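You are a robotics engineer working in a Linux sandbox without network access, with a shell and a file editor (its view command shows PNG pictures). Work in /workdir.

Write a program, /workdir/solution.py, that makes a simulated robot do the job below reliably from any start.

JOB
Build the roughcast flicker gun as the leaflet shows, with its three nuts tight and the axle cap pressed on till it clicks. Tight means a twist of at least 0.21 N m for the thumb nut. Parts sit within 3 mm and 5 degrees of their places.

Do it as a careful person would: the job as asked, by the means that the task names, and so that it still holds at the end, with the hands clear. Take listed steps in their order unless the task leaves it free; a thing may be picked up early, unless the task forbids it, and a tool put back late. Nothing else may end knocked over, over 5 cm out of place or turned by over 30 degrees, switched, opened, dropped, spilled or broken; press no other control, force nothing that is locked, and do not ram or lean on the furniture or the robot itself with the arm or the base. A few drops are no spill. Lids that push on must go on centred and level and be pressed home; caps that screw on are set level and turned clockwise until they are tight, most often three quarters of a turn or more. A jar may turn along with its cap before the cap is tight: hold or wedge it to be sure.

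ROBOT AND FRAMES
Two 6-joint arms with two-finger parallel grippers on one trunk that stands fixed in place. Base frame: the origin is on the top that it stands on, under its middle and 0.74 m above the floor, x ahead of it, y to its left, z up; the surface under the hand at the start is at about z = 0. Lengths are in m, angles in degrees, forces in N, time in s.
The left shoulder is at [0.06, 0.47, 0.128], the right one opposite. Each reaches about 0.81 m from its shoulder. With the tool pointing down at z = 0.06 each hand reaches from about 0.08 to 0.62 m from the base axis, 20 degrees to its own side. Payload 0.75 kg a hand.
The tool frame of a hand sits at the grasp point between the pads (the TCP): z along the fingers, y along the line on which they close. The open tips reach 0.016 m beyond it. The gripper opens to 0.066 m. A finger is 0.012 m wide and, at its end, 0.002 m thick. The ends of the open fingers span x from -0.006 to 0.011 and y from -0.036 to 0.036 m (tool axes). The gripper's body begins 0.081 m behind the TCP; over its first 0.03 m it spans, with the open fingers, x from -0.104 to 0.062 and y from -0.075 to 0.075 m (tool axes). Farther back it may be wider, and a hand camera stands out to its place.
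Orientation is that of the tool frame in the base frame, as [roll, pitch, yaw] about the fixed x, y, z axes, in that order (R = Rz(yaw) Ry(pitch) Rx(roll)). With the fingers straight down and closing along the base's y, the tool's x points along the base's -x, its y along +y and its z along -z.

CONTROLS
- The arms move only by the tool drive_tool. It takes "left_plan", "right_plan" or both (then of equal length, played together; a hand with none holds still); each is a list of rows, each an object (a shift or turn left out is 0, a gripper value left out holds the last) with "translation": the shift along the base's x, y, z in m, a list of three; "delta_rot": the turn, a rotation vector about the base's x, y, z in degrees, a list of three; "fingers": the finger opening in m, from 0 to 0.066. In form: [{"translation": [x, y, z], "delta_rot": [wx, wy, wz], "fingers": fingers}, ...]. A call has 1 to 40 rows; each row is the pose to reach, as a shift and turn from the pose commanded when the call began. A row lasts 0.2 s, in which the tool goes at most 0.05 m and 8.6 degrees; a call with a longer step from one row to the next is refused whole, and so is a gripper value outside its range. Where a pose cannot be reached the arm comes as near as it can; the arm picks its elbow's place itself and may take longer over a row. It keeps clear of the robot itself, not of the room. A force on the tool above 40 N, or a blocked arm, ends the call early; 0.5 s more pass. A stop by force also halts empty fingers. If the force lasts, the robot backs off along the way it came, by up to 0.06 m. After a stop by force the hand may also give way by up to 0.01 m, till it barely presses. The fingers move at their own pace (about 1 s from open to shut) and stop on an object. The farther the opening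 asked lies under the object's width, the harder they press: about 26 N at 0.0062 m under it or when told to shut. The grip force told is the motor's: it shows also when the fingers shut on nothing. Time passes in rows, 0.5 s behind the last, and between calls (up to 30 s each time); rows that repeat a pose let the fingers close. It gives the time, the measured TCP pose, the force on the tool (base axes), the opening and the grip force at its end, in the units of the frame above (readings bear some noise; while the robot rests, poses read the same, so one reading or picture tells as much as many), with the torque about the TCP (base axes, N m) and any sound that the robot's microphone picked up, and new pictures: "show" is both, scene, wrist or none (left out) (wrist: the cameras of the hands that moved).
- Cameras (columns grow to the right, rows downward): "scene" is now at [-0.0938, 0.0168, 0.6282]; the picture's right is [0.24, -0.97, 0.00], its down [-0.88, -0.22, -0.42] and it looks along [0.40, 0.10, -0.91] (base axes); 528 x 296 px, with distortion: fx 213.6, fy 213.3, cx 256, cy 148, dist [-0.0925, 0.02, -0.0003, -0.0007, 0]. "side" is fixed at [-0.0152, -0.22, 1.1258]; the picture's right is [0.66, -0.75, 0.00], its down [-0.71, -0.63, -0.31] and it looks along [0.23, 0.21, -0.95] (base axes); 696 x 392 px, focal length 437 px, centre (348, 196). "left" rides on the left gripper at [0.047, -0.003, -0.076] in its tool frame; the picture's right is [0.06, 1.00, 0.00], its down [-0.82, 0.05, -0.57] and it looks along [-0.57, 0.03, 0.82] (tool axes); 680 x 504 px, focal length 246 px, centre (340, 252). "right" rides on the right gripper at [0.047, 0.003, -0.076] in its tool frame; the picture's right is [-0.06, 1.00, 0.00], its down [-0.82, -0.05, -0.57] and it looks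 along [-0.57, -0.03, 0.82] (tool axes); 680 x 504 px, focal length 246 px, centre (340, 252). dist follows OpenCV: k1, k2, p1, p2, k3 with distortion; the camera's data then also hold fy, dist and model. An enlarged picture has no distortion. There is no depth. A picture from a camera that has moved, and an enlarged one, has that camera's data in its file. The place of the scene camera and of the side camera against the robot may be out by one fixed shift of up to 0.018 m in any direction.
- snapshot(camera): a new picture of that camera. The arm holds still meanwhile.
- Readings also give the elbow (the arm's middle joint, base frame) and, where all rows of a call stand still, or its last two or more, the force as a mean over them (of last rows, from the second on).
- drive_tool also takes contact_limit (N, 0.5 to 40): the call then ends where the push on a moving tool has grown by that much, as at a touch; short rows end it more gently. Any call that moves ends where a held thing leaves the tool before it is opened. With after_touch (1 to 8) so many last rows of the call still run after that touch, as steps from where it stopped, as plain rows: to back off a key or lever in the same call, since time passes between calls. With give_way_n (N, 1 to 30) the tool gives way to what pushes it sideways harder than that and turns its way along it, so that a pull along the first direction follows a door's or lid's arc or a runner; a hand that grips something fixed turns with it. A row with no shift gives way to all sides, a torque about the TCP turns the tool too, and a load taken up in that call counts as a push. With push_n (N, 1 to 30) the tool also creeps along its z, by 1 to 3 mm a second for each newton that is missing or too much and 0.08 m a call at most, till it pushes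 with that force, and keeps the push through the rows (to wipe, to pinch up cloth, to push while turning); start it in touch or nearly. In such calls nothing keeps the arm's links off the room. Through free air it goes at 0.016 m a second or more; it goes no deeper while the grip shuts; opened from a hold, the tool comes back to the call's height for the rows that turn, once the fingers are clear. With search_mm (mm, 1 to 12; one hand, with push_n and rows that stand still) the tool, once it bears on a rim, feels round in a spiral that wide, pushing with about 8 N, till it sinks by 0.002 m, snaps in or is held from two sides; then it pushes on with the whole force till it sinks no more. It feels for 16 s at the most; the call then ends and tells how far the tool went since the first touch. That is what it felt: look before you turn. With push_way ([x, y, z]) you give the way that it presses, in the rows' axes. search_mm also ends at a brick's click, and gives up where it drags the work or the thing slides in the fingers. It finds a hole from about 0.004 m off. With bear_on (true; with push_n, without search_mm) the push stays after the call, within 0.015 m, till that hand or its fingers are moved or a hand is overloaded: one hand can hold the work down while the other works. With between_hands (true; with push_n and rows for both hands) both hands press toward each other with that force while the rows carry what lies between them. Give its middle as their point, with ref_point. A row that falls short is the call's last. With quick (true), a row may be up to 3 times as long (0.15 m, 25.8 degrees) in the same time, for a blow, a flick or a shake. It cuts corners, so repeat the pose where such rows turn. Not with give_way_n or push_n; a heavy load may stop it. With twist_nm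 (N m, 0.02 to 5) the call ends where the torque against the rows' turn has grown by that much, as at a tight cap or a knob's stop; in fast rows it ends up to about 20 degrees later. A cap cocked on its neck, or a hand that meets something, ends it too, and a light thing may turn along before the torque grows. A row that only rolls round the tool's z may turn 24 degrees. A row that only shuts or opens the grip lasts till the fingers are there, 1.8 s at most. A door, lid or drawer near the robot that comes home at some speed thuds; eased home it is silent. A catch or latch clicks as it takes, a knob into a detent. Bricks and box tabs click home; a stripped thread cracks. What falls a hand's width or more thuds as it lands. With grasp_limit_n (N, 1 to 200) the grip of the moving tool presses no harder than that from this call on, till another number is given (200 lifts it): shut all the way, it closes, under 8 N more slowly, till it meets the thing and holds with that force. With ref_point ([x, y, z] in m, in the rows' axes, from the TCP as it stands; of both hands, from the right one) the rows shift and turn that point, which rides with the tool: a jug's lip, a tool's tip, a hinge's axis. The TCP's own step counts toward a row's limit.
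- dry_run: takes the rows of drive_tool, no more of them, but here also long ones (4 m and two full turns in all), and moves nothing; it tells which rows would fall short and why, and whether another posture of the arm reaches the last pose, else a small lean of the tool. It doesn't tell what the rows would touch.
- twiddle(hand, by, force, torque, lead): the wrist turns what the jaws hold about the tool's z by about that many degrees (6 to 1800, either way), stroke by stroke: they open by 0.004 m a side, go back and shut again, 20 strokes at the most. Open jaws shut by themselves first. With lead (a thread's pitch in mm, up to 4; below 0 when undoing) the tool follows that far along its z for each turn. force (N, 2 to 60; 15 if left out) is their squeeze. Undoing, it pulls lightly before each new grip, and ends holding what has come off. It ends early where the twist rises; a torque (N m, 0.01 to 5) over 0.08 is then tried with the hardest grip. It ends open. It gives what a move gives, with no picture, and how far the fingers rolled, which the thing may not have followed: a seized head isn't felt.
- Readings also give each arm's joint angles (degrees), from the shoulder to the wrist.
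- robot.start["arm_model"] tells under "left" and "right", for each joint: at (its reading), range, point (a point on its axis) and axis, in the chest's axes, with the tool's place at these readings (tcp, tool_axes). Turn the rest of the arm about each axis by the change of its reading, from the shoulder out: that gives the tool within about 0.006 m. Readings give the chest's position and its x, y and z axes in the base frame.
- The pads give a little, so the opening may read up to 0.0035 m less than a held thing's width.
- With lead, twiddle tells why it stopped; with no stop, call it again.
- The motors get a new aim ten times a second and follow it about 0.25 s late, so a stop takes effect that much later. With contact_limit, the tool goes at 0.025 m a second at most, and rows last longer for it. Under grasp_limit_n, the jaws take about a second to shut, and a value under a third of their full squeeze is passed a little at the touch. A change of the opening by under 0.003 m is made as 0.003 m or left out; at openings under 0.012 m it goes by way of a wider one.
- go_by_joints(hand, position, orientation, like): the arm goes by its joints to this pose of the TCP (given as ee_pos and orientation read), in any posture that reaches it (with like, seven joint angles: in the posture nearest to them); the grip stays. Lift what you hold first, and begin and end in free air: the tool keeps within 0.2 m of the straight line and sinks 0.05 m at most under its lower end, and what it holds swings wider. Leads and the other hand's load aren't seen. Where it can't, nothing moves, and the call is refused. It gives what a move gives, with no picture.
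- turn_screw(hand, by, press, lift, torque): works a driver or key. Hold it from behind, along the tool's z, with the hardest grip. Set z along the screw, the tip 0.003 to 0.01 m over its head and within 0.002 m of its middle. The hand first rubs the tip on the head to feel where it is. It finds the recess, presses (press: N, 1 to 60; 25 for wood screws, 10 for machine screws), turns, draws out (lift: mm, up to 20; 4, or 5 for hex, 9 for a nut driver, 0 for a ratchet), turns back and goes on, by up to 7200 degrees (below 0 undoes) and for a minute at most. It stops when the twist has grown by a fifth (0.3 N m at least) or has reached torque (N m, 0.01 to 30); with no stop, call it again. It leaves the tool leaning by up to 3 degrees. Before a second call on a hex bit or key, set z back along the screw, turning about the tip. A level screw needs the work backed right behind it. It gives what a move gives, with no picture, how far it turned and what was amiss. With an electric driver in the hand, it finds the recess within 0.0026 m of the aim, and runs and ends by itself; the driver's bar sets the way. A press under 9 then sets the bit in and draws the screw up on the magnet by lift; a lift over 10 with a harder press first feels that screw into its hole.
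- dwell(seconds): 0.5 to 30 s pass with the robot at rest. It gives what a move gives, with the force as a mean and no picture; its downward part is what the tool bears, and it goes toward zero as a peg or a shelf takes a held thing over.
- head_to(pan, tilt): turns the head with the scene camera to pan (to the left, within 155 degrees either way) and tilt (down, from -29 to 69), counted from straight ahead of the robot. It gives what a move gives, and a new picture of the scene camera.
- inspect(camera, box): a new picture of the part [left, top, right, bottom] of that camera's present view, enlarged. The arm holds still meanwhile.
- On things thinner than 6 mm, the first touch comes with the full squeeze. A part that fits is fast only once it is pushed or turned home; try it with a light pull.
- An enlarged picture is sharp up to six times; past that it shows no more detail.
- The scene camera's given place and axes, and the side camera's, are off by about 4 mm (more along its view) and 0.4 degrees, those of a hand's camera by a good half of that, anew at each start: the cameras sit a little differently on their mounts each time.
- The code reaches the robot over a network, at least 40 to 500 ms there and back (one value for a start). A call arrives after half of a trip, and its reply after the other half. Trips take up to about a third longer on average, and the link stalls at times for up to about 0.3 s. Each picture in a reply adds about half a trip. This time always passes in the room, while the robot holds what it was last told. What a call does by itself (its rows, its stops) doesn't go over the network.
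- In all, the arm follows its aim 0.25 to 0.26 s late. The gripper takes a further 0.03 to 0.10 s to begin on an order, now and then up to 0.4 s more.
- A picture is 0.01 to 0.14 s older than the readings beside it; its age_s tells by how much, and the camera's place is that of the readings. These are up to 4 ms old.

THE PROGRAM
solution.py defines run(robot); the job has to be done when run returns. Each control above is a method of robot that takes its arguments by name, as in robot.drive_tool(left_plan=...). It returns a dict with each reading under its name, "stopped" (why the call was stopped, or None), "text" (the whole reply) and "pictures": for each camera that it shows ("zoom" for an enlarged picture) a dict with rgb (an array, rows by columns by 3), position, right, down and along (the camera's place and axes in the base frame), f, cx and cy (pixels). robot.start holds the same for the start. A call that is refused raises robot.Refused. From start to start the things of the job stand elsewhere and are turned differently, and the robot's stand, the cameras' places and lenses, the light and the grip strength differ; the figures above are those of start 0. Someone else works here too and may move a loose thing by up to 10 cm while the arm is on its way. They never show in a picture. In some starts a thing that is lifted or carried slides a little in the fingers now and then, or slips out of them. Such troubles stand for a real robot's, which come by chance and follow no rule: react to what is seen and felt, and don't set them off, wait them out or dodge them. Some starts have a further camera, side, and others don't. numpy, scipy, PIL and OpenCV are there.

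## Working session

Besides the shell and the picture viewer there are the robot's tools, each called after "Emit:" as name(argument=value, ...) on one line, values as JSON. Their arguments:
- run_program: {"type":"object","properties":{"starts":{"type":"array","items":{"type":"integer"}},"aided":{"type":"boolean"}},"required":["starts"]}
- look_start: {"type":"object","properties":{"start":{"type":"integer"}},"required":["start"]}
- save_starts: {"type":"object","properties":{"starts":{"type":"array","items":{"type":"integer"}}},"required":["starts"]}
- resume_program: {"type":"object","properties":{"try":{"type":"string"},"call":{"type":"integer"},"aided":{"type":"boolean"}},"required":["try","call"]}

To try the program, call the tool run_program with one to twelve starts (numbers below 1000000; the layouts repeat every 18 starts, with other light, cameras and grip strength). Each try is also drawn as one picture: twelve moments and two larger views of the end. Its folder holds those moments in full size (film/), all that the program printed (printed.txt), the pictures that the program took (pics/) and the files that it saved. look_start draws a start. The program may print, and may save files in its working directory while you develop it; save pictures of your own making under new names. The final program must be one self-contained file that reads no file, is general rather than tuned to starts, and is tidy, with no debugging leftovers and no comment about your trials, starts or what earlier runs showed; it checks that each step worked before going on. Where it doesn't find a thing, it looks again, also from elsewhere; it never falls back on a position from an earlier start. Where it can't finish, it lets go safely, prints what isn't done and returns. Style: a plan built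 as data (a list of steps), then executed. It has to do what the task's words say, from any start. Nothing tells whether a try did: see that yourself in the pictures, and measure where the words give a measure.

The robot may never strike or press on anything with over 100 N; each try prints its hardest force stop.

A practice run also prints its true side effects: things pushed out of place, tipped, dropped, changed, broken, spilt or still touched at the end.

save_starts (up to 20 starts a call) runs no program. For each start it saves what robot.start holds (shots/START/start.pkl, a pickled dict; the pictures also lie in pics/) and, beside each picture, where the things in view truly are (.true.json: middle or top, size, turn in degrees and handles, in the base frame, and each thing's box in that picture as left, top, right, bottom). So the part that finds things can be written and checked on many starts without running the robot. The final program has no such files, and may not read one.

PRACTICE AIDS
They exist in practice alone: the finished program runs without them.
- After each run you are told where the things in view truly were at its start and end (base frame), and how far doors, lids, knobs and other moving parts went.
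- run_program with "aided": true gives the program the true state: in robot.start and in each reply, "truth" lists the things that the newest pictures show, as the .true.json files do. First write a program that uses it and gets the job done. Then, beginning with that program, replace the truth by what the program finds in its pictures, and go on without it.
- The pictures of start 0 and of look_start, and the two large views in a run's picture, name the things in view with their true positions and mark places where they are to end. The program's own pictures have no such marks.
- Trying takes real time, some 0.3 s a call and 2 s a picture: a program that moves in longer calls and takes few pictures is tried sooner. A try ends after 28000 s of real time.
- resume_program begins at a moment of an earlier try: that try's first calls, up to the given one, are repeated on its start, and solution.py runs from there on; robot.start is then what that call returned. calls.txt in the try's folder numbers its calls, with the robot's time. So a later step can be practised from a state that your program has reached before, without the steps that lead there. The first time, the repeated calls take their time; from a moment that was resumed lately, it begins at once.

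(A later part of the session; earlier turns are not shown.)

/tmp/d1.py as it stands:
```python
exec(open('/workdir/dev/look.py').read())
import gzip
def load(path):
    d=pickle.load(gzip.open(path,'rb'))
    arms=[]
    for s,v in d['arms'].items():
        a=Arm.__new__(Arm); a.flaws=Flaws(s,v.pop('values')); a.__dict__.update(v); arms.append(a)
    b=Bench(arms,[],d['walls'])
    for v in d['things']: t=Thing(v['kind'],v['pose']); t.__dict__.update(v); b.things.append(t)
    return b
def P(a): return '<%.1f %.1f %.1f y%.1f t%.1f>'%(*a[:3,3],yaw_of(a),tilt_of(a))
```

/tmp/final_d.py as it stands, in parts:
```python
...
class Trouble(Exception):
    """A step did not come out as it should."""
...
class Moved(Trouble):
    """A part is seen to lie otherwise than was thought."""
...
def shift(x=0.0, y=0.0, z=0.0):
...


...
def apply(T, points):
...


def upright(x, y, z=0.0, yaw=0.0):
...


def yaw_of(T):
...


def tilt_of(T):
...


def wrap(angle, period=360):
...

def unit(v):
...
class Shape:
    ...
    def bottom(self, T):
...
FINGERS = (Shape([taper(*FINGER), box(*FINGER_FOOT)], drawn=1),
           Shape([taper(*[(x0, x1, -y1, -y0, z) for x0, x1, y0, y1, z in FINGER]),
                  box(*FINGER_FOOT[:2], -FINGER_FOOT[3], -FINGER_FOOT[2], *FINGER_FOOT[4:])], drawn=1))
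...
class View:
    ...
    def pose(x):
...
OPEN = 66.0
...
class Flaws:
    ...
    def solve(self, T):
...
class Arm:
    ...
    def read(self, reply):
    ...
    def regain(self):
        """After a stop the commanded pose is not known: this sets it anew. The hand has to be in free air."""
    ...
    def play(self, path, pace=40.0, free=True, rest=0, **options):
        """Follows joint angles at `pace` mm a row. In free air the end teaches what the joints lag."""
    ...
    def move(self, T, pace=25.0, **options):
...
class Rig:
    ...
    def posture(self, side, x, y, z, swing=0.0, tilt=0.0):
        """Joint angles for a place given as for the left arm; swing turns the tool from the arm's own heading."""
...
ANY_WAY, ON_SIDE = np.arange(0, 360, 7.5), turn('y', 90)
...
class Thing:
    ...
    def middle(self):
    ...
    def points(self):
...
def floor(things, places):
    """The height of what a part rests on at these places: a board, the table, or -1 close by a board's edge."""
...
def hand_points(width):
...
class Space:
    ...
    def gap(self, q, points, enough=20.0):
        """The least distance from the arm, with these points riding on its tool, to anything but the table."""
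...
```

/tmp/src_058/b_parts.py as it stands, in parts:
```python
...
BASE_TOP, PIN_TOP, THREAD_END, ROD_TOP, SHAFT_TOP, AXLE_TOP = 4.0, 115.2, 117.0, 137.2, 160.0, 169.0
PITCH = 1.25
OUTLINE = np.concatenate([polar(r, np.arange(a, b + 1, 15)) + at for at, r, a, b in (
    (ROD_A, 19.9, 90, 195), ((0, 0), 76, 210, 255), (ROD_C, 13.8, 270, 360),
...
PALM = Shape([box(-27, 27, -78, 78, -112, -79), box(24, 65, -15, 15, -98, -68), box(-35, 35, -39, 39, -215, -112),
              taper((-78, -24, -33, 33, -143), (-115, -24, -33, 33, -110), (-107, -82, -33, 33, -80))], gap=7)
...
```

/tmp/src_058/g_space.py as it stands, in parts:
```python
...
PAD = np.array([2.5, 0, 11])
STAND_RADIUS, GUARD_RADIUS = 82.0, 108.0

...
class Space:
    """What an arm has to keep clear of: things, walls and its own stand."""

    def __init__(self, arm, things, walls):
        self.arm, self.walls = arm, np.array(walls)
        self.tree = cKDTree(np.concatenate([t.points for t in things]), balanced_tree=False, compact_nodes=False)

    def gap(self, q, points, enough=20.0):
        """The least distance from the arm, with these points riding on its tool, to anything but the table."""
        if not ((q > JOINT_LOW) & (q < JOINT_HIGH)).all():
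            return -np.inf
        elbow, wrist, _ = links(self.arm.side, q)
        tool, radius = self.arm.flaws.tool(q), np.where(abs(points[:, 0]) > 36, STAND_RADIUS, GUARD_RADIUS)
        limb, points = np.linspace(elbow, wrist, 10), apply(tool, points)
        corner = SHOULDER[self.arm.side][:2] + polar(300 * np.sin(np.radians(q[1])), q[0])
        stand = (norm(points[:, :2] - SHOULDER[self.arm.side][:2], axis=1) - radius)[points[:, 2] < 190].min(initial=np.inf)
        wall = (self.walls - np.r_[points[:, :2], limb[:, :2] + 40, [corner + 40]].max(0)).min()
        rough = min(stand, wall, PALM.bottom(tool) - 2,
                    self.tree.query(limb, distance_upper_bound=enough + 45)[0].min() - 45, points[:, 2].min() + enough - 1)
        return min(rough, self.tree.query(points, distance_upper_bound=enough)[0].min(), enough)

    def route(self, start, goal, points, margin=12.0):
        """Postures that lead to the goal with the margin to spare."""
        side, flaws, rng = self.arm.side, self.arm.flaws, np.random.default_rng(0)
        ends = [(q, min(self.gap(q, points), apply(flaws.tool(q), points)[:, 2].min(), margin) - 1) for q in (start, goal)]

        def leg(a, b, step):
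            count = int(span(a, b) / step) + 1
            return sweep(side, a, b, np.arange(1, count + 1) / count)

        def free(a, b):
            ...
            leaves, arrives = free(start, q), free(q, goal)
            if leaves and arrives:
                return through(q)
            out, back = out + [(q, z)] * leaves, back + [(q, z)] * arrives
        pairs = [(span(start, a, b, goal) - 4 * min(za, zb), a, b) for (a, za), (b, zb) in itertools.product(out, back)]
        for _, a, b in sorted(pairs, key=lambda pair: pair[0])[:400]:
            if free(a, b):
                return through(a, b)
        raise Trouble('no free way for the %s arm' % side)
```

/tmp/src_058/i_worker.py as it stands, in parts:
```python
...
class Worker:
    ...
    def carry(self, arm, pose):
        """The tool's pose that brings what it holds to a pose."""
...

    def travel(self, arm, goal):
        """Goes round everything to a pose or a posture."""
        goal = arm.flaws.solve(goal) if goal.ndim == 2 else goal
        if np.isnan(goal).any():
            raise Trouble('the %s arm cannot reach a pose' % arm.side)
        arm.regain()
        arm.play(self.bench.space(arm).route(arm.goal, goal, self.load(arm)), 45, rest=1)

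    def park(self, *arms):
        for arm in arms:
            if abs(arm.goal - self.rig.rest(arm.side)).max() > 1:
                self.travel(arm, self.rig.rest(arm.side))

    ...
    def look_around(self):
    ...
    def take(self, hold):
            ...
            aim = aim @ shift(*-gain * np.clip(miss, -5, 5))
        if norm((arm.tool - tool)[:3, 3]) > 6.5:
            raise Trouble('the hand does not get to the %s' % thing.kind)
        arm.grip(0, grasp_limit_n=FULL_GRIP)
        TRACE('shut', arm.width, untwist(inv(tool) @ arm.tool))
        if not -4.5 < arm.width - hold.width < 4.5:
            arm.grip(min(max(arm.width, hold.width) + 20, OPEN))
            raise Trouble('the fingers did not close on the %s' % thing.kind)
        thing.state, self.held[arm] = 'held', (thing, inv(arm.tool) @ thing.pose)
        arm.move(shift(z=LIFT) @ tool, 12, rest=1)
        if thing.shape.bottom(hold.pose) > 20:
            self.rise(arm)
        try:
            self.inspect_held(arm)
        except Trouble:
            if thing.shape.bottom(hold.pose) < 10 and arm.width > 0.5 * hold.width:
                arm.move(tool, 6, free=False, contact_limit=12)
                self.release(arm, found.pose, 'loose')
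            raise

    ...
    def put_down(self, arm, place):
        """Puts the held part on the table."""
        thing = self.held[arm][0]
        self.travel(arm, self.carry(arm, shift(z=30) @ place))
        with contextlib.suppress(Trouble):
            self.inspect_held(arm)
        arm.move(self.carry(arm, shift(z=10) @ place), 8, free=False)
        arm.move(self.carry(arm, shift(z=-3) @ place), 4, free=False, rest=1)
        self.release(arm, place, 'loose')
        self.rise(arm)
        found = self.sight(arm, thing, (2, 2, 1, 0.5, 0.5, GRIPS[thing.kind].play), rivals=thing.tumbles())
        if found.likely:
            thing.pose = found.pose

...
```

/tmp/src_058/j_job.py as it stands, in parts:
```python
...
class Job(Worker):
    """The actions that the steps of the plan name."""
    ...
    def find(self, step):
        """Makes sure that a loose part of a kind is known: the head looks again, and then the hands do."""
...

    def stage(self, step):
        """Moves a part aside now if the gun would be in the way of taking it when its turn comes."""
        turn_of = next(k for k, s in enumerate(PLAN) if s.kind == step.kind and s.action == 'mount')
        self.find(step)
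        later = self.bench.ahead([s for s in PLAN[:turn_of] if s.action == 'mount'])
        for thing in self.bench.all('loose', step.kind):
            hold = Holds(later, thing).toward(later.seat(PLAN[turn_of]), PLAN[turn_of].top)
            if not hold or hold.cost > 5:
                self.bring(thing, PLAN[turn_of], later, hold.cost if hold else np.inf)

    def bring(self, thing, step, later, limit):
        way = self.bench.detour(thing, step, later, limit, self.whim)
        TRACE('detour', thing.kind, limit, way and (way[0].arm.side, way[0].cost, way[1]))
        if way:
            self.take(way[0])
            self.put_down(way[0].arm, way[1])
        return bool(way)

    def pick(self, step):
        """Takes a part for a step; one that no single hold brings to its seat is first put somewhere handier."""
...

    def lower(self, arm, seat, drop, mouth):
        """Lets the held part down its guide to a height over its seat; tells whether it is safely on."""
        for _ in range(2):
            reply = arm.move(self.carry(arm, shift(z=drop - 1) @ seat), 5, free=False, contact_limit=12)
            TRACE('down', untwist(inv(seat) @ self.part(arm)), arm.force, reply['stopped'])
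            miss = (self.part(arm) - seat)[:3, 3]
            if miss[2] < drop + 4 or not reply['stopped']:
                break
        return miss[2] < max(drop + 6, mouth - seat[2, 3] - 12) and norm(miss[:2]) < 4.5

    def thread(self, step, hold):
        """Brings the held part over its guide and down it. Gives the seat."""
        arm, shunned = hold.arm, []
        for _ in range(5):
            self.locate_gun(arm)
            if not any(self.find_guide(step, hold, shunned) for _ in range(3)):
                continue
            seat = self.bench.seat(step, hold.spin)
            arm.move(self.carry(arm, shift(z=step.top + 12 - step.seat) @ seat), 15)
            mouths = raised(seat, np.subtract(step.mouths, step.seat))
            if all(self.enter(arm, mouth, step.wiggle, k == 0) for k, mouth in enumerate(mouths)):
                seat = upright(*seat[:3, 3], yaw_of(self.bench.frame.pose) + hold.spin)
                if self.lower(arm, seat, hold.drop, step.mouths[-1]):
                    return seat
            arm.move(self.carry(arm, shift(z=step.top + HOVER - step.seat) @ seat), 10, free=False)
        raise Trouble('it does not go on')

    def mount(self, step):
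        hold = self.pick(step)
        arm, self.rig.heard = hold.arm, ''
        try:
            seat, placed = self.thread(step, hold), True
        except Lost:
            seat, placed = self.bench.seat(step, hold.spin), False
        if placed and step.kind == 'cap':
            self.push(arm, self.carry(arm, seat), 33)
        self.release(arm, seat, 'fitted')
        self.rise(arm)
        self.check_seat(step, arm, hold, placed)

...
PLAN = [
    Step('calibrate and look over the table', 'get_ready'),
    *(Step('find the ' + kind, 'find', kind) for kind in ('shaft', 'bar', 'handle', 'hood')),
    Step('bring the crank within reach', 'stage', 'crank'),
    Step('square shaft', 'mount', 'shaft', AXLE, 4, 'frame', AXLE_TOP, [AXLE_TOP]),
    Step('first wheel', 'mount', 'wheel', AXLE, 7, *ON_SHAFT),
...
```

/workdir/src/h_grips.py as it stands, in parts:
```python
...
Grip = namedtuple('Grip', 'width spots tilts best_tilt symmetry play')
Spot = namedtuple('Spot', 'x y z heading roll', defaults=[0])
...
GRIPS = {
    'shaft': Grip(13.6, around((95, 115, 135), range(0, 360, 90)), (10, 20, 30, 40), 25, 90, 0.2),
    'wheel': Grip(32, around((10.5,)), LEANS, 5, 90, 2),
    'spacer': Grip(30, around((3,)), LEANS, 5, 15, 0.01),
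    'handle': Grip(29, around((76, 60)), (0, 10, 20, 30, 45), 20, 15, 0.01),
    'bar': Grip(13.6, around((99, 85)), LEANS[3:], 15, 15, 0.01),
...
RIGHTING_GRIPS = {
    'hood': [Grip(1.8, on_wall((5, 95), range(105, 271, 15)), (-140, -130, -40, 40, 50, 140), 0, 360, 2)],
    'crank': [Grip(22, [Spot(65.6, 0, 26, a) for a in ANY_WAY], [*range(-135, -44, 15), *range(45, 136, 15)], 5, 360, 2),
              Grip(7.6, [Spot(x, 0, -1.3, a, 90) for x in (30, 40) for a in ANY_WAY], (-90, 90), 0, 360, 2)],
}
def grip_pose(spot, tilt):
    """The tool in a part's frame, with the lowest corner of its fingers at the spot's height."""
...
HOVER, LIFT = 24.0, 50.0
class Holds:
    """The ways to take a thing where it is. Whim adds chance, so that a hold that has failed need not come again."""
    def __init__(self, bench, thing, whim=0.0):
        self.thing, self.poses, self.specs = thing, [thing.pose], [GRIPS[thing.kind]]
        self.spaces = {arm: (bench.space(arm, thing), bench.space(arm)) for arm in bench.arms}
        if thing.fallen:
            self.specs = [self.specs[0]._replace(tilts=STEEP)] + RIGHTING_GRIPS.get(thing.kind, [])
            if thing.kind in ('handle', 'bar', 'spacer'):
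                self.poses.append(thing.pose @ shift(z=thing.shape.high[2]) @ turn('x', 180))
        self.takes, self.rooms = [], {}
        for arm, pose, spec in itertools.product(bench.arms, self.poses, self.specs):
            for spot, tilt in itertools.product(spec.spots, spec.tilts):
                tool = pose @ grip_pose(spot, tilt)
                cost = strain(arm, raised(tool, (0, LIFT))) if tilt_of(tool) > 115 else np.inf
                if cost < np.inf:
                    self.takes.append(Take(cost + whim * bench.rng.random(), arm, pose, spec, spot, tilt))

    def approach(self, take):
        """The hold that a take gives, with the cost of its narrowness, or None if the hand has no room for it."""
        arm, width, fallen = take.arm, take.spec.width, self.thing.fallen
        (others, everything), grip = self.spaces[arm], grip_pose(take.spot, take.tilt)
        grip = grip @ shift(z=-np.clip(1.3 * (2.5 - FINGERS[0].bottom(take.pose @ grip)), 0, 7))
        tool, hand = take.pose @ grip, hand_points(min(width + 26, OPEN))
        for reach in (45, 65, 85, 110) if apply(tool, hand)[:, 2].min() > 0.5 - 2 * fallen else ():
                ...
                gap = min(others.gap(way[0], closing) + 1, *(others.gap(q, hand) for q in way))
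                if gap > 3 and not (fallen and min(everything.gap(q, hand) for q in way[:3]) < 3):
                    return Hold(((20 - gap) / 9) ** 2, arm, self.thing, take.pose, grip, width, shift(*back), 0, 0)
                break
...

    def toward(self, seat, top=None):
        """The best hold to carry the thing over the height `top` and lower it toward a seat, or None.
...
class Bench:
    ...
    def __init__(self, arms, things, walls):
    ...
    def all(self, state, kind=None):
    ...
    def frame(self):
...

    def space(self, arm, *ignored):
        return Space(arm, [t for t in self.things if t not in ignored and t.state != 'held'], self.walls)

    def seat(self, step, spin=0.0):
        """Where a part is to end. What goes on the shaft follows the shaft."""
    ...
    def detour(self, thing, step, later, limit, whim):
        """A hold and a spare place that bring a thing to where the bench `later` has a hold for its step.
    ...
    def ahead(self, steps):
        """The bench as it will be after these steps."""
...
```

View /tmp/m.png

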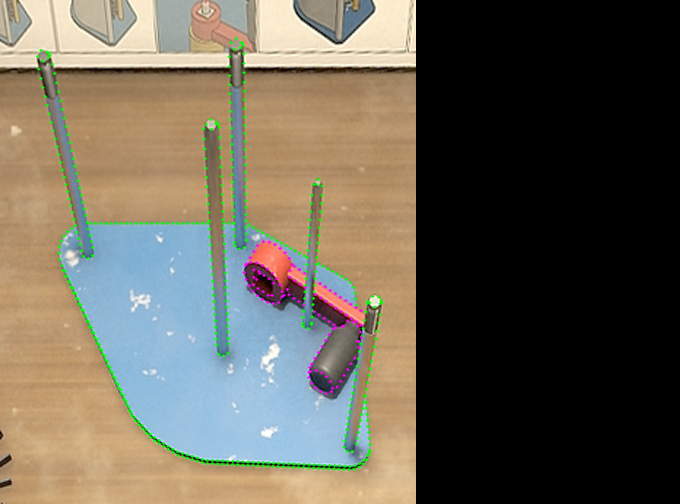

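```bash
cd /workdir && python3 - <<'EOF'
exec(open('/tmp/d1.py').read())
b=load('/workdir/runs/059_start129/state_s4.pkl')
t=b.all('loose','crank')[0]
def best(specs,n=6):
    RIGHTING_GRIPS['crank']=specs
    h=Holds(b,t); R=[]
    for tk in h.takes:
        if tk.spec is h.specs[0] : continue
        grip=grip_pose(tk.spot,tk.tilt); grip=grip@shift(z=-np.clip(1.3*(2.5-FINGERS[0].bottom(tk.pose@grip)),0,7))
        tool=tk.pose@grip; sp=h.spaces[tk.arm][0]; q=tk.arm.flaws.solve(tool)
        g=[sp.gap(q,hand_points(tk.spec.width+s)) for s in (0,12,26)]
        up=min(sp.gap(tk.arm.flaws.solve(shift(z=z)@tool),hand_points(tk.spec.width)) for z in (25,50,75,100,130))
        R.append((min(g),tk.arm.side,round(tk.cost,1),tk.spec.width,tk.spot,tk.tilt,np.round(g,1),round(up,1),round(180-tilt_of(tool)),round(FINGERS[0].bottom(tool),1)))
    print(len(R))
    for r in sorted(R,key=lambda r:-r[0])[:n]: print(*r[1:])
old=list(RIGHTING_GRIPS['crank'])
best(old)
best([Grip(22,[Spot(65.6,0,z,a) for a in ANY_WAY for z in (20,30,38)],[*range(-165,166,7)],5,360,2)],10)
best([Grip(15.75,[Spot(0,0,3,a,90) for a in ANY_WAY],(-90,90),5,360,2)])
EOF
```

```text
306
right 0.2 7.6 Spot(x=40, y=0, z=-1.3, heading=np.float64(247.5), roll=90) 90 [1.1 1.2 1.2] 0.8 26 9.7
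right 0.6 22 Spot(x=65.6, y=0, z=26, heading=np.float64(247.5), roll=0) 90 [1.3 1.  1. ] 5.2 26 9.5
right 1.8 22 Spot(x=65.6, y=0, z=26, heading=np.float64(60.0), roll=0) -105 [1.6 1.  1. ] 4.2 36 10.0
right 0.0 7.6 Spot(x=40, y=0, z=-1.3, heading=np.float64(255.0), roll=90) 90 [0.9 0.9 0.9] 0.5 19 10.1
right 2.7 7.6 Spot(x=30, y=0, z=-1.3, heading=np.float64(60.0), roll=90) -90 [0.8 0.8 0.8] 0.2 34 10.9
right 0.2 22 Spot(x=65.6, y=0, z=26, heading=np.float64(97.5), roll=0) -90 [0.9 1.1 0.7] 0.8 4 9.7
1885
right 1.2 22 Spot(x=65.6, y=0, z=20, heading=np.float64(67.5), roll=0) -116 [1.3 1.4 1.4] 14.6 36 9.3
right 1.2 22 Spot(x=65.6, y=0, z=20, heading=np.float64(247.5), roll=0) 108 [1.7 1.2 1.4] 9.5 31 8.2
right 2.4 22 Spot(x=65.6, y=0, z=20, heading=np.float64(247.5), roll=0) 129 [1.4 1.2 1.3] 13.5 46 7.4
right 0.3 22 Spot(x=65.6, y=0, z=30, heading=np.float64(255.0), roll=0) 94 [2.1 1.8 1.2] 5.1 19 9.1
right 1.9 22 Spot(x=65.6, y=0, z=20, heading=np.float64(262.5), roll=0) 143 [2.6 1.9 1.1] 8.7 54 7.2
right 0.9 22 Spot(x=65.6, y=0, z=20, heading=np.float64(67.5), roll=0) -109 [1.1 1.2 1.3] 7.6 32 9.5
right 2.6 22 Spot(x=65.6, y=0, z=20, heading=np.float64(247.5), roll=0) 136 [1.2 1.6 1. ] 12.7 51 7.3
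right 0.3 22 Spot(x=65.6, y=0, z=20, heading=np.float64(255.0), roll=0) 94 [1.6 1.1 1. ] 5.1 19 9.2
right 1.4 22 Spot(x=65.6, y=0, z=20, heading=np.float64(67.5), roll=0) -123 [1.  1.1 1.4] 13.8 41 9.1
right 4.4 22 Spot(x=65.6, y=0, z=20, heading=np.float64(52.5), roll=0) -102 [1.2 1.1 1. ] 11.6 43 10.6
31
left 3.3 15.75 Spot(x=0, y=0, z=3, heading=np.float64(270.0), roll=90) 90 [1.4 1.4 1.3] -inf 4 13.9
right 0.0 15.75 Spot(x=0, y=0, z=3, heading=np.float64(270.0), roll=90) 90 [1.4 1.4 1.3] 0.7 4 13.9
left 0.9 15.75 Spot(x=0, y=0, z=3, heading=np.float64(97.5), roll=90) -90 [0.8 0.9 0.6] -inf 4 13.9
right 4.2 15.75 Spot(x=0, y=0, z=3, heading=np.float64(52.5), roll=90) -90 [0.6 0.6 0.6] 0.5 41 12.8
left 1.8 15.75 Spot(x=0, y=0, z=3, heading=np.float64(142.5), roll=90) -90 [0.5 0.6 0.7] 0.5 49 11.7
right 0.0 15.75 Spot(x=0, y=0, z=3, heading=np.float64(247.5), roll=90) 90 [0.5 1.  1. ] 0.9 26 12.3
```

```bash
cd /workdir && python3 - <<'EOF'
p='src/h_grips.py'; s=open(p).read()
s=s.replace("""        self.thing, self.poses, self.specs = thing, [thing.pose], [GRIPS[thing.kind]]
""","""        self.thing, self.poses, self.specs = thing, [thing.pose], [GRIPS[thing.kind]]
        self.floor = thing.shape.bottom(thing.pose) if bench.on_gun(thing) else 0.0
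""")
old=s[s.index("        grip = grip @ shift(z=-np.clip(1.3"):s.index("                if gap > 3 and not (fallen")]
new="""        grip = grip @ shift(z=-np.clip(1.3 * (self.floor + 2.5 - FINGERS[0].bottom(take.pose @ grip)), 0, 7))
        tool, hand = take.pose @ grip, hand_points(min(width + 26, OPEN))
        closing = np.concatenate([hand_points(width + spare) for spare in (0, 9, 18)])
        if apply(tool, hand)[:, 2].min() < self.floor + 0.5 - 2 * fallen:
            return None
        if self.floor > 2:
            hand, closing = (points[apply(tool, points)[:, 2] > self.floor + 7] for points in (hand, closing))
        for reach in 45, 65, 85, 110:
            back = unit((0, 0, 1) - tool[:3, 2]) * reach
            if everything.gap(arm.flaws.solve(shift(*back) @ tool), hand) > 9:
                way = arm.flaws.solve(np.array([shift(*back * k / 3) @ tool for k in range(3)] + [shift(z=LIFT) @ tool]))
                gap = min(others.gap(way[0], closing) + 1, *(others.gap(q, hand) for q in way))
"""
s=s.replace(old,new)
s=s.replace('''        """The hold that a take gives, with the cost of its narrowness, or None if the hand has no room for it."""
''','''        """The hold that a take gives, with the cost of its narrowness, or None if the hand has no room for it.

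        The fingertips may skim what the thing rests on.
        """
''')
s=s.replace("""    def space(self, arm, *ignored):""","""    def on_gun(self, thing):
        return (floor([self.frame], thing.points[::3]) > 0).any()

    def space(self, arm, *ignored):""")
open(p,'w').write(s)

p='src/i_worker.py'; s=open(p).read()
s=s.replace("""        thing.state, self.held[arm] = 'held', (thing, inv(arm.tool) @ thing.pose)
        arm.move(shift(z=LIFT) @ tool, 12, rest=1)
        if thing.shape.bottom(hold.pose) > 20:
""","""        thing.state, self.held[arm] = 'held', (thing, inv(arm.tool) @ thing.pose)
        arm.move(shift(z=LIFT) @ tool, 12, rest=1)
        if self.bench.on_gun(thing):
""")
s=s.replace("if thing.shape.bottom(hold.pose) < 10 and arm.width > 0.5 * hold.width:","if thing.shape.bottom(hold.pose) < 10 and not self.bench.on_gun(thing) and arm.width > 0.5 * hold.width:")
open(p,'w').write(s)

p='src/j_job.py'; s=open(p).read()
old=s[s.index("    def stage(self, step):"):s.index("    def bring(self")]
new='''    def outlook(self, step, kind):
        """The next step that mounts a kind of part, and the bench as it will be by then."""
        coming = [s for s in PLAN[PLAN.index(step):] if s.action == 'mount']
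        k = [s.kind for s in coming].index(kind)
        return coming[k], self.bench.ahead(coming[:k])

    def stage(self, step):
        """Moves a part aside now if the gun would be in the way of taking it when its turn comes."""
        self.find(step)
        its_step, later = self.outlook(step, step.kind)
        for thing in self.bench.all('loose', step.kind):
            hold = Holds(later, thing).toward(later.seat(its_step), its_step.top)
            if not hold or hold.cost > 5:
                self.bring(thing, its_step, later, hold.cost if hold else np.inf)

    def clear_gun(self, step):
        """Takes off the gun, from the top down, whatever has fallen on it or hangs on it."""
        for thing in sorted(filter(self.bench.on_gun, self.bench.all('loose')), key=lambda t: -t.middle[2]):
            if self.bring(thing, *self.outlook(step, thing.kind), np.inf):
                self.look_around()
                raise Moved('the %s had to be taken off the gun' % thing.kind)

'''
s=s.replace(old,new)
s=s.replace("""    def mount(self, step):
        hold = self.pick(step)
""","""    def mount(self, step):
        self.clear_gun(step)
        hold = self.pick(step)
""")
open(p,'w').write(s)
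EOF
cat > /tmp/d2.py <<'EOF'
exec(open('/tmp/d1.py').read())
b=load('/workdir/runs/059_start129/state_s4.pkl')
t=b.all('loose','crank')[0]
h=Holds(b,t); print(len(h.takes),h.floor)
r=[(tk,h.approach(tk)) for tk in h.takes]; r=[(a,x) for a,x in r if x]
print(len(r))
for a,x in sorted(r,key=lambda o:o[0].cost+o[1].cost)[:10]: print(a.arm.side,round(a.cost,2),round(x.cost,2),a.spec.width,a.spot,a.tilt,x.backing[:3,3])
j=Job.__new__(Job); j.bench=b
t0=time.time(); way=b.detour(t,*j.outlook(PLAN[6],'crank'),np.inf,0); print(time.time()-t0, way and (way[0].arm.side,way[0].cost,P(way[1])))
print([ (x.kind) for x in b.all('loose') if b.on_gun(x)])
EOF
python3 /tmp/d2.py
```

```text
380 3.8111536949474356
0
45.07698917388916 None
['crank']
```

```bash
cd /workdir && cat > /tmp/d3.py <<'EOF'
exec(open('/tmp/d1.py').read())
b=load('/workdir/runs/059_start129/state_s4.pkl')
t=b.all('loose','crank')[0]
def best(specs,n=8):
    RIGHTING_GRIPS['crank']=specs
    h=Holds(b,t); R=[]
    for tk in h.takes:
        grip=grip_pose(tk.spot,tk.tilt); grip=grip@shift(z=-np.clip(1.3*(h.floor+2.5-FINGERS[0].bottom(tk.pose@grip)),0,7))
        tool=tk.pose@grip; sp,ev=h.spaces[tk.arm]; q=tk.arm.flaws.solve(tool)
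        def hp(w):
            p=hand_points(w); return p[apply(tool,p)[:,2]>h.floor+7]
        g=[sp.gap(q,hp(min(tk.spec.width+s,66))) for s in (0,12,26)]
        pts=hp(tk.spec.width+12); dd,ii=sp.tree.query(apply(tool,pts)); k=dd.argmin()
        R.append((min(g[:2]),tk.arm.side,round(tk.cost,1),tk.spec.width,tuple(np.round(tk.spot,1).tolist()),tk.tilt,np.round(g,1),'lean',round(180-tilt_of(tool)),'hand pt',pts[k].round(),'obst',apply(inv(b.frame.pose),sp.tree.data[ii[k]]).round()))
    print(len(R))
    for r in sorted(R,key=lambda r:-r[0])[:n]: print(*r[1:])
old=list(RIGHTING_GRIPS['crank'])
best(old)
best([Grip(22,[Spot(65.6,0,z,a) for a in ANY_WAY for z in (20,30,38)],[*range(-165,166,7)],5,360,2)],10)
best([Grip(15.75,[Spot(0,0,3,a,90) for a in ANY_WAY],(-90,90),5,360,2)],3)
EOF
python3 /tmp/d3.py
```

```text
380
right 1.4 22 (65.6, 0.0, 26.0, 67.5, 0.0) -120 [7.4 7.6 2.9] lean 39 hand pt [  8. -23.   6.] obst [ 90. -37.   4.]
right 3.5 22 (65.6, 0.0, 26.0, 240.0, 0.0) 135 [7.2 7.3 4.3] lean 54 hand pt [-1. 18.  3.] obst [ 91. -30.   4.]
right 3.9 22 (65.6, 0.0, 26.0, 52.5, 0.0) -105 [7.  7.  3.7] lean 43 hand pt [ 10. -19.   2.] obst [ 87. -37.   4.]
right 2.6 22 (65.6, 0.0, 26.0, 247.5, 0.0) 135 [7.1 7.  2. ] lean 50 hand pt [ 14. -30. -12.] obst [62. 12. 36.]
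right 2.0 22 (65.6, 0.0, 26.0, 60.0, 0.0) -120 [7.1 6.9 6.2] lean 44 hand pt [  1. -19.   2.] obst [ 91. -28.   4.]
right 1.0 22 (65.6, 0.0, 26.0, 75.0, 0.0) -120 [7.  5.5 0.5] lean 35 hand pt [ 12.  47. -55.] obst [62. 12. 89.]
right 2.0 22 (65.6, 0.0, 26.0, 255.0, 0.0) 135 [7.3 4.9 0.5] lean 48 hand pt [ 11. -30. -12.] obst [62. 12. 36.]
right 1.8 22 (65.6, 0.0, 26.0, 60.0, 0.0) -105 [4.1 4.1 4.1] lean 36 hand pt [ 56.  15. -72.] obst [ 84. -72. 102.]
1959
right 0.9 22 (65.6, 0.0, 20.0, 67.5, 0.0) -109 [7.5 7.5 3.8] lean 32 hand pt [ 65.  11. -72.] obst [ 82. -70. 108.]
right 4.6 22 (65.6, 0.0, 30.0, 52.5, 0.0) -102 [7.5 8.3 4. ] lean 43 hand pt [ 11. -28.  -7.] obst [ 91. -46.   4.]
right 1.2 22 (65.6, 0.0, 20.0, 67.5, 0.0) -116 [7.6 7.4 3. ] lean 36 hand pt [  1. -18.   5.] obst [ 91. -25.   4.]
right 1.7 22 (65.6, 0.0, 20.0, 60.0, 0.0) -109 [7.4 8.9 6.6] lean 38 hand pt [  1. -19.   2.] obst [ 91. -25.   4.]
right 3.0 22 (65.6, 0.0, 30.0, 52.5, 0.0) -116 [7.3 7.4 2. ] lean 47 hand pt [ 10. -19.   2.] obst [ 85. -40.   4.]
right 3.3 22 (65.6, 0.0, 20.0, 52.5, 0.0) -109 [7.3 7.4 3.7] lean 45 hand pt [ 10. -19.   2.] obst [ 91. -34.   4.]
right 3.2 22 (65.6, 0.0, 20.0, 240.0, 0.0) 122 [7.3 7.8 5.5] lean 45 hand pt [-1. 18.  3.] obst [ 91. -28.   4.]
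right 3.6 22 (65.6, 0.0, 38.0, 240.0, 0.0) 136 [7.3 7.3 4. ] lean 54 hand pt [ 2. 19. -0.] obst [ 87. -37.   4.]
right 3.6 22 (65.6, 0.0, 38.0, 52.5, 0.0) -109 [7.3 7.3 2.1] lean 45 hand pt [ 10. -19.   2.] obst [ 80. -46.   4.]
right 3.4 22 (65.6, 0.0, 30.0, 52.5, 0.0) -109 [7.3 7.2 2.9] lean 45 hand pt [ 10. -19.   2.] obst [ 85. -40.   4.]
105
left 3.3 15.75 (0.0, 0.0, 3.0, 270.0, 90.0) 90 [1.4 1.4 1.3] lean 4 hand pt [ 34.   3. -68.] obst [62. 12. 95.]
right 0.0 15.75 (0.0, 0.0, 3.0, 270.0, 90.0) 90 [1.4 1.4 1.3] lean 4 hand pt [ 34.   3. -68.] obst [62. 12. 95.]
right 1.2 30 (0, 0, 8, 75, 0) -130 [2.6 1.  0.5] lean 43 hand pt [ -8.  34. -14.] obst [22. 68. 42.]
```

```bash
cd /workdir && python3 - <<'EOF'
p='src/h_grips.py'; s=open(p).read()
old=s[s.index("        if self.floor > 2:\n"):s.index("            if everything.gap(arm.flaws.solve(shift(*back) @ tool), hand) > 9:")]
new="""        backs = np.outer((45, 65, 85, 110), unit((0, 0, 1) - tool[:3, 2]))
        if self.floor > 2:
            hand, closing = (points[apply(tool, points)[:, 2] > self.floor + 7] for points in (hand, closing))
            backs = np.outer((50, 80, 110, 140, 170), (0, 0, 1))
        for back in backs:
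"""
s=s.replace(old,new)
s=s.replace("The fingertips may skim what the thing rests on.","On the gun the hand comes straight down between the rods, and the fingertips may skim what the thing rests on.")
open(p,'w').write(s)
EOF
python3 /tmp/d2.py
```

```text
380 3.8111536949474356
0
55.620622873306274 None
['crank']
```

```bash
cd /workdir && cat > /tmp/d4.py <<'EOF'
exec(open('/tmp/d1.py').read())
b=load('/workdir/runs/059_start129/state_s4.pkl')
t=b.all('loose','crank')[0]
h=Holds(b,t)
for tk in h.takes:
    if tk.arm.side=='right' and tk.spec.width==22 and (tk.spot.heading,tk.tilt) in ((60,-120),(240,135),(52.5,-105),(60,-105)):
        grip=grip_pose(tk.spot,tk.tilt); grip=grip@shift(z=-np.clip(1.3*(h.floor+2.5-FINGERS[0].bottom(tk.pose@grip)),0,7))
        tool=tk.pose@grip; sp,ev=h.spaces[tk.arm]; hand=hand_points(48); low=apply(tool,hand)[:,2].min(); hand=hand[apply(tool,hand)[:,2]>h.floor+7]
        print(tk.spot,tk.tilt,'low',low)
        for z in (0,25,50,80,110,140,170):
            q=tk.arm.flaws.solve(shift(z=z)@tool); print('  ',z,q.round(),round(sp.gap(q,hand),1),round(ev.gap(q,hand),1))
EOF
python3 /tmp/d4.py
```

```text
Spot(x=65.6, y=0, z=26, heading=np.float64(52.5), roll=0) -105 low -6.600176730160143
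   0 [ 49.  20. 117.  79.  21.   1.] 3.7 3.7
   25 [ 49.  17. 116.  69.  23.  12.] 11.9 11.9
   50 [ 49.  14. 115.  60.  24.  22.] 11.9 11.9
   80 [ 49.  10. 113.  51.  27.  32.] 13.0 13.0
   110 [ 49.   7. 110.  44.  31.  41.] 20.0 20.0
   140 [ 49.   5. 107.  38.  35.  47.] 20.0 20.0
   170 [ 49.   3. 104.  34.  40.  53.] 20.0 20.0
Spot(x=65.6, y=0, z=26, heading=np.float64(60.0), roll=0) -120 low -4.690594280671778
   0 [ 43.  26. 106.  63.  43.  16.] 6.2 6.2
   25 [ 43.  23. 105.  59.  45.  21.] 6.1 6.1
   50 [ 43.  20. 104.  56.  47.  26.] 6.0 6.0
   80 [ 43.  17. 102.  52.  50.  31.] 7.8 7.8
   110 [ 43.  15. 100.  49.  53.  36.] 20.0 20.0
   140 [43. 13. 97. 46. 57. 41.] 20.0 20.0
   170 [42. 11. 93. 44. 60. 46.] 20.0 20.0
Spot(x=65.6, y=0, z=26, heading=np.float64(60.0), roll=0) -105 low -4.360097392081247
   0 [ 49.  21. 111.  52.  25.  31.] 4.1 4.1
   25 [ 49.  18. 110.  46.  28.  38.] 4.2 4.2
   50 [ 49.  15. 109.  40.  31.  44.] 8.5 8.5
   80 [ 49.  12. 107.  36.  35.  50.] 10.6 10.6
   110 [ 49.  10. 104.  32.  40.  54.] 20.0 20.0
   140 [ 49.   8. 100.  29.  44.  58.] 20.0 20.0
   170 [49.  6. 96. 26. 49. 62.] 20.0 20.0
Spot(x=65.6, y=0, z=26, heading=np.float64(240.0), roll=0) 135 low -3.660215381467726
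   0 [  38.   33.   99.   66.   60. -168.] 4.3 4.3
   25 [  38.   30.   99.   64.   62. -165.] 4.3 4.3
   50 [  38.   28.   98.   62.   64. -161.] 4.4 4.4
   80 [  38.   24.   97.   60.   66. -157.] 5.9 5.9
   110 [  38.   22.   94.   59.   68. -152.] 20.0 20.0
   140 [  38.   19.   92.   57.   71. -148.] 20.0 20.0
   170 [  38.   18.   89.   56.   73. -143.] 20.0 20.0
```

```bash
cd /workdir && python3 - <<'EOF'
p='src/g_space.py'; s=open(p).read()
s=s.replace("STAND_RADIUS, GUARD_RADIUS = 82.0, 108.0","STAND_RADIUS, GUARD_RADIUS, GUN_RADIUS = 82.0, 108.0, 115.0")
s=s.replace('''    """What an arm has to keep clear of: things, walls and its own stand."""
''','''    """What an arm has to keep clear of: things, walls, its own stand and the air over the gun, if its place is given."""
''')
s=s.replace("""    def __init__(self, arm, things, walls):
        self.arm, self.walls = arm, np.array(walls)
""","""    def __init__(self, arm, things, walls, gun=np.inf):
        self.arm, self.walls, self.gun = arm, np.array(walls), gun
""")
s=s.replace("""        rough = min(stand, wall, PALM.bottom(tool) - 2,
""","""        rough = min(stand, wall, PALM.bottom(tool) - 2, norm(tool[:2, 3] - self.gun) - GUN_RADIUS,
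""")
open(p,'w').write(s)

p='src/h_grips.py'; s=open(p).read()
s=s.replace("""    def space(self, arm, *ignored):
        return Space(arm, [t for t in self.things if t not in ignored and t.state != 'held'], self.walls)
""","""    def space(self, arm, *ignored, gun=np.inf):
        return Space(arm, [t for t in self.things if t not in ignored and t.state != 'held'], self.walls, gun)
""")
open(p,'w').write(s)

p='src/i_worker.py'; s=open(p).read()
old=s[s.index("    def travel(self"):s.index("    def park(self")]
new='''    def travel(self, arm, goal, skirt=False):
        """Goes round everything to a pose or a posture. Skirting, it passes beside the gun if it can, not over it."""
        goal = arm.flaws.solve(goal) if goal.ndim == 2 else goal
        if np.isnan(goal).any():
            raise Trouble('the %s arm cannot reach a pose' % arm.side)
        arm.regain()
        for gun in [self.bench.frame.pose[:2, 3]] * skirt + [np.inf]:
            way = self.bench.space(arm, gun=gun).route(arm.goal, goal, self.load(arm))
            if way is not None:
                return arm.play(way, 45, rest=1)
        raise Trouble('no free way for the %s arm' % arm.side)

'''
s=s.replace(old,new)
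s=s.replace("self.travel(arm, self.carry(arm, shift(z=30) @ place))","self.travel(arm, self.carry(arm, shift(z=30) @ place), skirt=True)")
open(p,'w').write(s)
p='src/g_space.py'; s=open(p).read()
s=s.replace("        raise Trouble('no free way for the %s arm' % side)\n","        return None\n")
s=s.replace('"""Postures that lead to the goal with the margin to spare."""','"""Postures that lead to the goal with the margin to spare, or None."""')
open(p,'w').write(s)

p='src/j_job.py'; s=open(p).read()
old=s[s.index("                seat = upright(*seat[:3, 3], yaw_of(self.bench.frame.pose) + hold.spin)"):s.index("                if self.lower(arm, seat, hold.drop")]
new="""                seat = self.straighten(arm, seat, mouths[-1], yaw_of(self.bench.frame.pose) + hold.spin)
"""
s=s.replace(old,new)
s=s.replace('''    def lower(self, arm, seat, drop, mouth):''','''    def straighten(self, arm, seat, mouth, yaw):
        """Gives the seat turned to a yaw. A part on a skewed shaft turns past that yaw by its play, to bring the shaft along."""
        skew = wrap(yaw_of(seat) - yaw)
        if abs(skew) > 2.5:
            past = upright(*mouth[:2, 3], mouth[2, 3] - 12, yaw - np.sign(skew) * KEY_PLAY)
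            arm.move(self.carry(arm, past), 5, free=False, contact_limit=12)
        return upright(*seat[:3, 3], yaw)

    def lower(self, arm, seat, drop, mouth):''')
open(p,'w').write(s)
p='src/b_parts.py'; s=open(p).read()
s=s.replace("PITCH = 1.25\n","PITCH, KEY_PLAY = 1.25, 4.0\n")
open(p,'w').write(s)
EOF
grep -n "\.route(" src/*.py; grep -n "frame" src/i_worker.py | head; sed -n '108,150p' runs/058_start134/calls.txt | tr '\n' ';'
```

```text
src/i_worker.py:53:            way = self.bench.space(arm, gun=gun).route(arm.goal, goal, self.load(arm))
18:    `held` tells for an arm what it holds, and where in its tool frame. `clues` tells where a kind of part last
52:        for gun in [self.bench.frame.pose[:2, 3]] * skirt + [np.inf]:
66:        near = points[norm(points[:, :2] - self.bench.frame.pose[:2, 3], axis=1) < 130]
152:        mark, covers = (self.bench.all('fitted', 'plate') + [self.bench.frame])[0], self.covers(arm, *gun)
108 216.5 s drive_tool;109 218.4 s drive_tool;110 218.5 s snapshot;111 218.8 s inspect;112 230.9 s drive_tool;113 234.8 s drive_tool;114 234.9 s snapshot;115 235.1 s inspect;116 236.8 s drive_tool;117 238.2 s drive_tool;118 239.3 s drive_tool;119 241.4 s drive_tool;120 242.8 s drive_tool;121 243.6 s go_by_joints;122 246.9 s drive_tool;123 246.9 s inspect;124 247.2 s inspect;125 247.3 s inspect;126 247.4 s inspect;127 247.5 s inspect;128 247.6 s inspect;129 247.7 s inspect;130 247.8 s inspect;131 248.0 s inspect;132 248.1 s inspect;133 248.2 s inspect;134 248.3 s inspect;135 263.8 s drive_tool;136 267.3 s drive_tool;137 267.4 s snapshot;138 267.7 s inspect;139 269.3 s drive_tool;140 270.7 s drive_tool;141 271.9 s drive_tool;142 273.7 s drive_tool;143 273.8 s snapshot;144 274.0 s inspect;145 274.8 s inspect;146 280.2 s drive_tool;147 280.3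 s snapshot;148 280.6 s inspect;149 281.3 s inspect;150 283.8 s drive_tool;
```

```bash
cd /workdir && sed -i 's/        for gun in \[self.bench.frame.pose\[:2, 3\]\] \* skirt + \[np.inf\]:/        for gun in (self.bench.frame.pose[:2, 3], np.inf) if skirt else [np.inf]:/' src/i_worker.py && sed -n 52p src/i_worker.py && sed -n '150,165p' runs/058_start134/calls.txt | tr '\n' ';'; cat > solution.py <<'EOF'
def run(robot):
    robot.snapshot(camera='scene')
EOF
```

```text
        for gun in (self.bench.frame.pose[:2, 3], np.inf) if skirt else [np.inf]:
150 283.8 s drive_tool;151 285.2 s drive_tool;152 286.4 s drive_tool;153 290.9 s drive_tool;154 291.9 s drive_tool;155 294.1 s drive_tool;156 294.1 s snapshot;157 294.3 s inspect;158 305.2 s drive_tool;159 306.2 s drive_tool;160 312.4 s drive_tool;161 312.4 s snapshot;162 312.7 s inspect;163 316.4 s drive_tool;164 317.8 s drive_tool;165 318.9 s drive_tool;
```

Emit:
resume_program(try="058_start134", call=163, aided=true)

```text
start 134: the program ran to its end; ended at 316 s after 1 calls; force stops 0; side effects: none; picture: runs/060_start134/film.png
truly, at the start (base frame, m): flicker gun frame middle [0.36, 0.033, 0.085], turned -93.0 degrees; square shaft middle [0.315, 0.46, 0.092], turned -90.0 degrees; spring comb wheel middle [0.228, 0.222, 0.009], turned -77.0 degrees; nylon spacer middle [0.208, -0.239, 0.006], turned -77.0 degrees; spring comb wheel middle [0.08, 0.317, 0.009], turned -158.0 degrees; nylon spacer middle [0.103, -0.358, 0.006], turned 162.0 degrees; spring comb wheel middle [0.273, -0.141, 0.009], turned -86.0 degrees; nylon spacer middle [0.302, -0.295, 0.006], turned -91.0 degrees; spring comb wheel middle [0.094, -0.245, 0.009], turned -168.0 degrees; flicker bar middle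 [0.38, 0.46, 0.07], turned -90.0 degrees; wooden carrying handle middle [0.304, 0.551, 0.056], turned -102.0 degrees; curved hood middle [0.432, -0.204, 0.056], turned -88.0 degrees; upper side plate middle [0.429, 0.289, 0.013], turned -88.0 degrees; crank middle [0.498, 0.06, 0.025], turned -92.0 degrees; thumb nut middle [0.082, -0.115, 0.007], turned -46.0 degrees; thumb nut middle [0.122, 0.059, 0.007], turned 115.0 degrees
truly, at the end (base frame, m): flicker gun frame middle [0.36, 0.033, 0.085], turned -93.0 degrees; square shaft middle [0.356, 0.028, 0.082], turned 178.0 degrees; spring comb wheel middle [0.356, 0.028, 0.016], turned -92.0 degrees; nylon spacer middle [0.208, -0.239, 0.006], turned -77.0 degrees; spring comb wheel middle [0.08, 0.317, 0.009], turned -158.0 degrees; nylon spacer middle [0.103, -0.358, 0.006], turned 162.0 degrees; spring comb wheel middle [0.273, -0.141, 0.009], turned -86.0 degrees; spring comb wheel middle [0.094, -0.245, 0.009], turned -168.0 degrees; flicker bar middle [0.38, 0.46, 0.07], turned -90.0 degrees; wooden carrying handle middle [0.304, 0.551, 0.056], turned -102.0 degrees; curved hood middle [0.432, -0.204, 0.056], turned -88.0 degrees; upper side plate middle [0.429, 0.289, 0.013], turned -88.0 degrees; crank middle [0.195, -0.032, 0.025], turned -93.0 degrees; thumb nut middle [0.082, -0.115, 0.007], turned -46.0 degrees; thumb nut middle [0.122, 0.059, 0.007], turned 115.0 degrees; thumb nut middle [0.19, 0.073, 0.007], turned 0.0 degrees
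```

```bash
cd /workdir && python3 - <<'EOF'
L=[l.split() for l in open('runs/058_start133/calls.txt') if l[0].isdigit()]
print([(int(l[0]),l[1]) for l in L if l[3]=='go_by_joints'])
run=0
for l in L:
    run=run+1 if l[3]=='inspect' else 0
    if run==12: print('survey at',l)
EOF
ls runs/058_start133/pics | grep png | sort -n | tr '\n' ' ' | cut -c1000-3000
```

```text
[(1, '0.9'), (4, '4.8'), (218, '431.4'), (376, '737.3'), (498, '951.9'), (713, '1329.0')]
survey at ['231', '437.6', 's', 'inspect']
survey at ['727', '1344.0', 's', 'inspect']
survey at ['788', '1426.4', 's', 'inspect']
m.png 197_right.png 198_zoom.png 204_right.png 205_zoom.png 206_zoom.png 208_right.png 209_zoom.png 210_zoom.png 218_right.png 219_zoom.png 222_right.png 223_zoom.png 229_right.png 230_zoom.png 231_zoom.png 233_right.png 234_zoom.png 235_zoom.png 243_right.png 244_zoom.png 247_right.png 248_zoom.png 254_zoom.png 255_zoom.png 256_zoom.png 257_zoom.png 258_zoom.png 259_zoom.png 260_zoom.png 261_zoom.png 262_zoom.png 263_zoom.png 264_zoom.png 265_zoom.png 266_zoom.png 268_zoom.png 269_zoom.png 270_zoom.png 271_zoom.png 272_zoom.png 273_zoom.png 274_zoom.png 275_zoom.png 276_zoom.png 277_zoom.png 278_zoom.png 282_zoom.png 283_zoom.png 284_zoom.png 285_zoom.png 288_right.png 289_zoom.png 294_right.png 295_zoom.png 296_zoom.png 299_right.png 300_zoom.png 301_zoom.png 309_right.png 310_zoom.png 314_left.png 315_zoom.png 320_left.png 321_zoom.png 322_zoom.png 324_left.png 325_zoom.png 326_zoom.png 334_left.png 335_zoom.png 340_left.png 341_zoom.png 346_left.png 347_zoom.png 348_zoom.png 351_left.png 352_zoom.png 353_zoom.png 363_left.png 364_zoom.png 367_left.png 368_zoom.png 373_left.png 374_zoom.png 375_zoom.png 377_left.png 378_zoom.png 379_zoom.png 387_left.png 388_zoom.png 392_right.png 393_zoom.png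 394_zoom.png 399_right.png 400_zoom.png 401_zoom.png 402_zoom.png 404_right.png 405_zoom.png 406_zoom.png 416_right.png 417_zoom.png 418_zoom.png 423_left.png 424_zoom.png 429_left.png 430_zoom.png 431_zoom.png 434_left.png 435_zoom.png 445_left.png 446_zoom.png 449_left.png 450_zoom.png 455_left.png 456_zoom.png 457_zoom.png 460_left.png 461_zoom.png 462_zoom.png 469_left.png 470_zoom.png 477_left.png 478_zoom.png 486_left.png 487_zoom.png 496_left.png 497_zoom.png 504_left.png 505_zoom.png 512_left.png 513_zoom.png 521_left.png 522_zoom.png 534_left.png 535_zoom.png 548_left.png 549_zoom.png 563_right.png 564_zoom.png 569_right.png 570_zoom.png 571_zoom.png 574_right.png 575_zoom.png 576_zoom.png 584_right.png 585_zoom.png 593_left.png 594_zoom.png 601_left.png 602_zoom.pn
```

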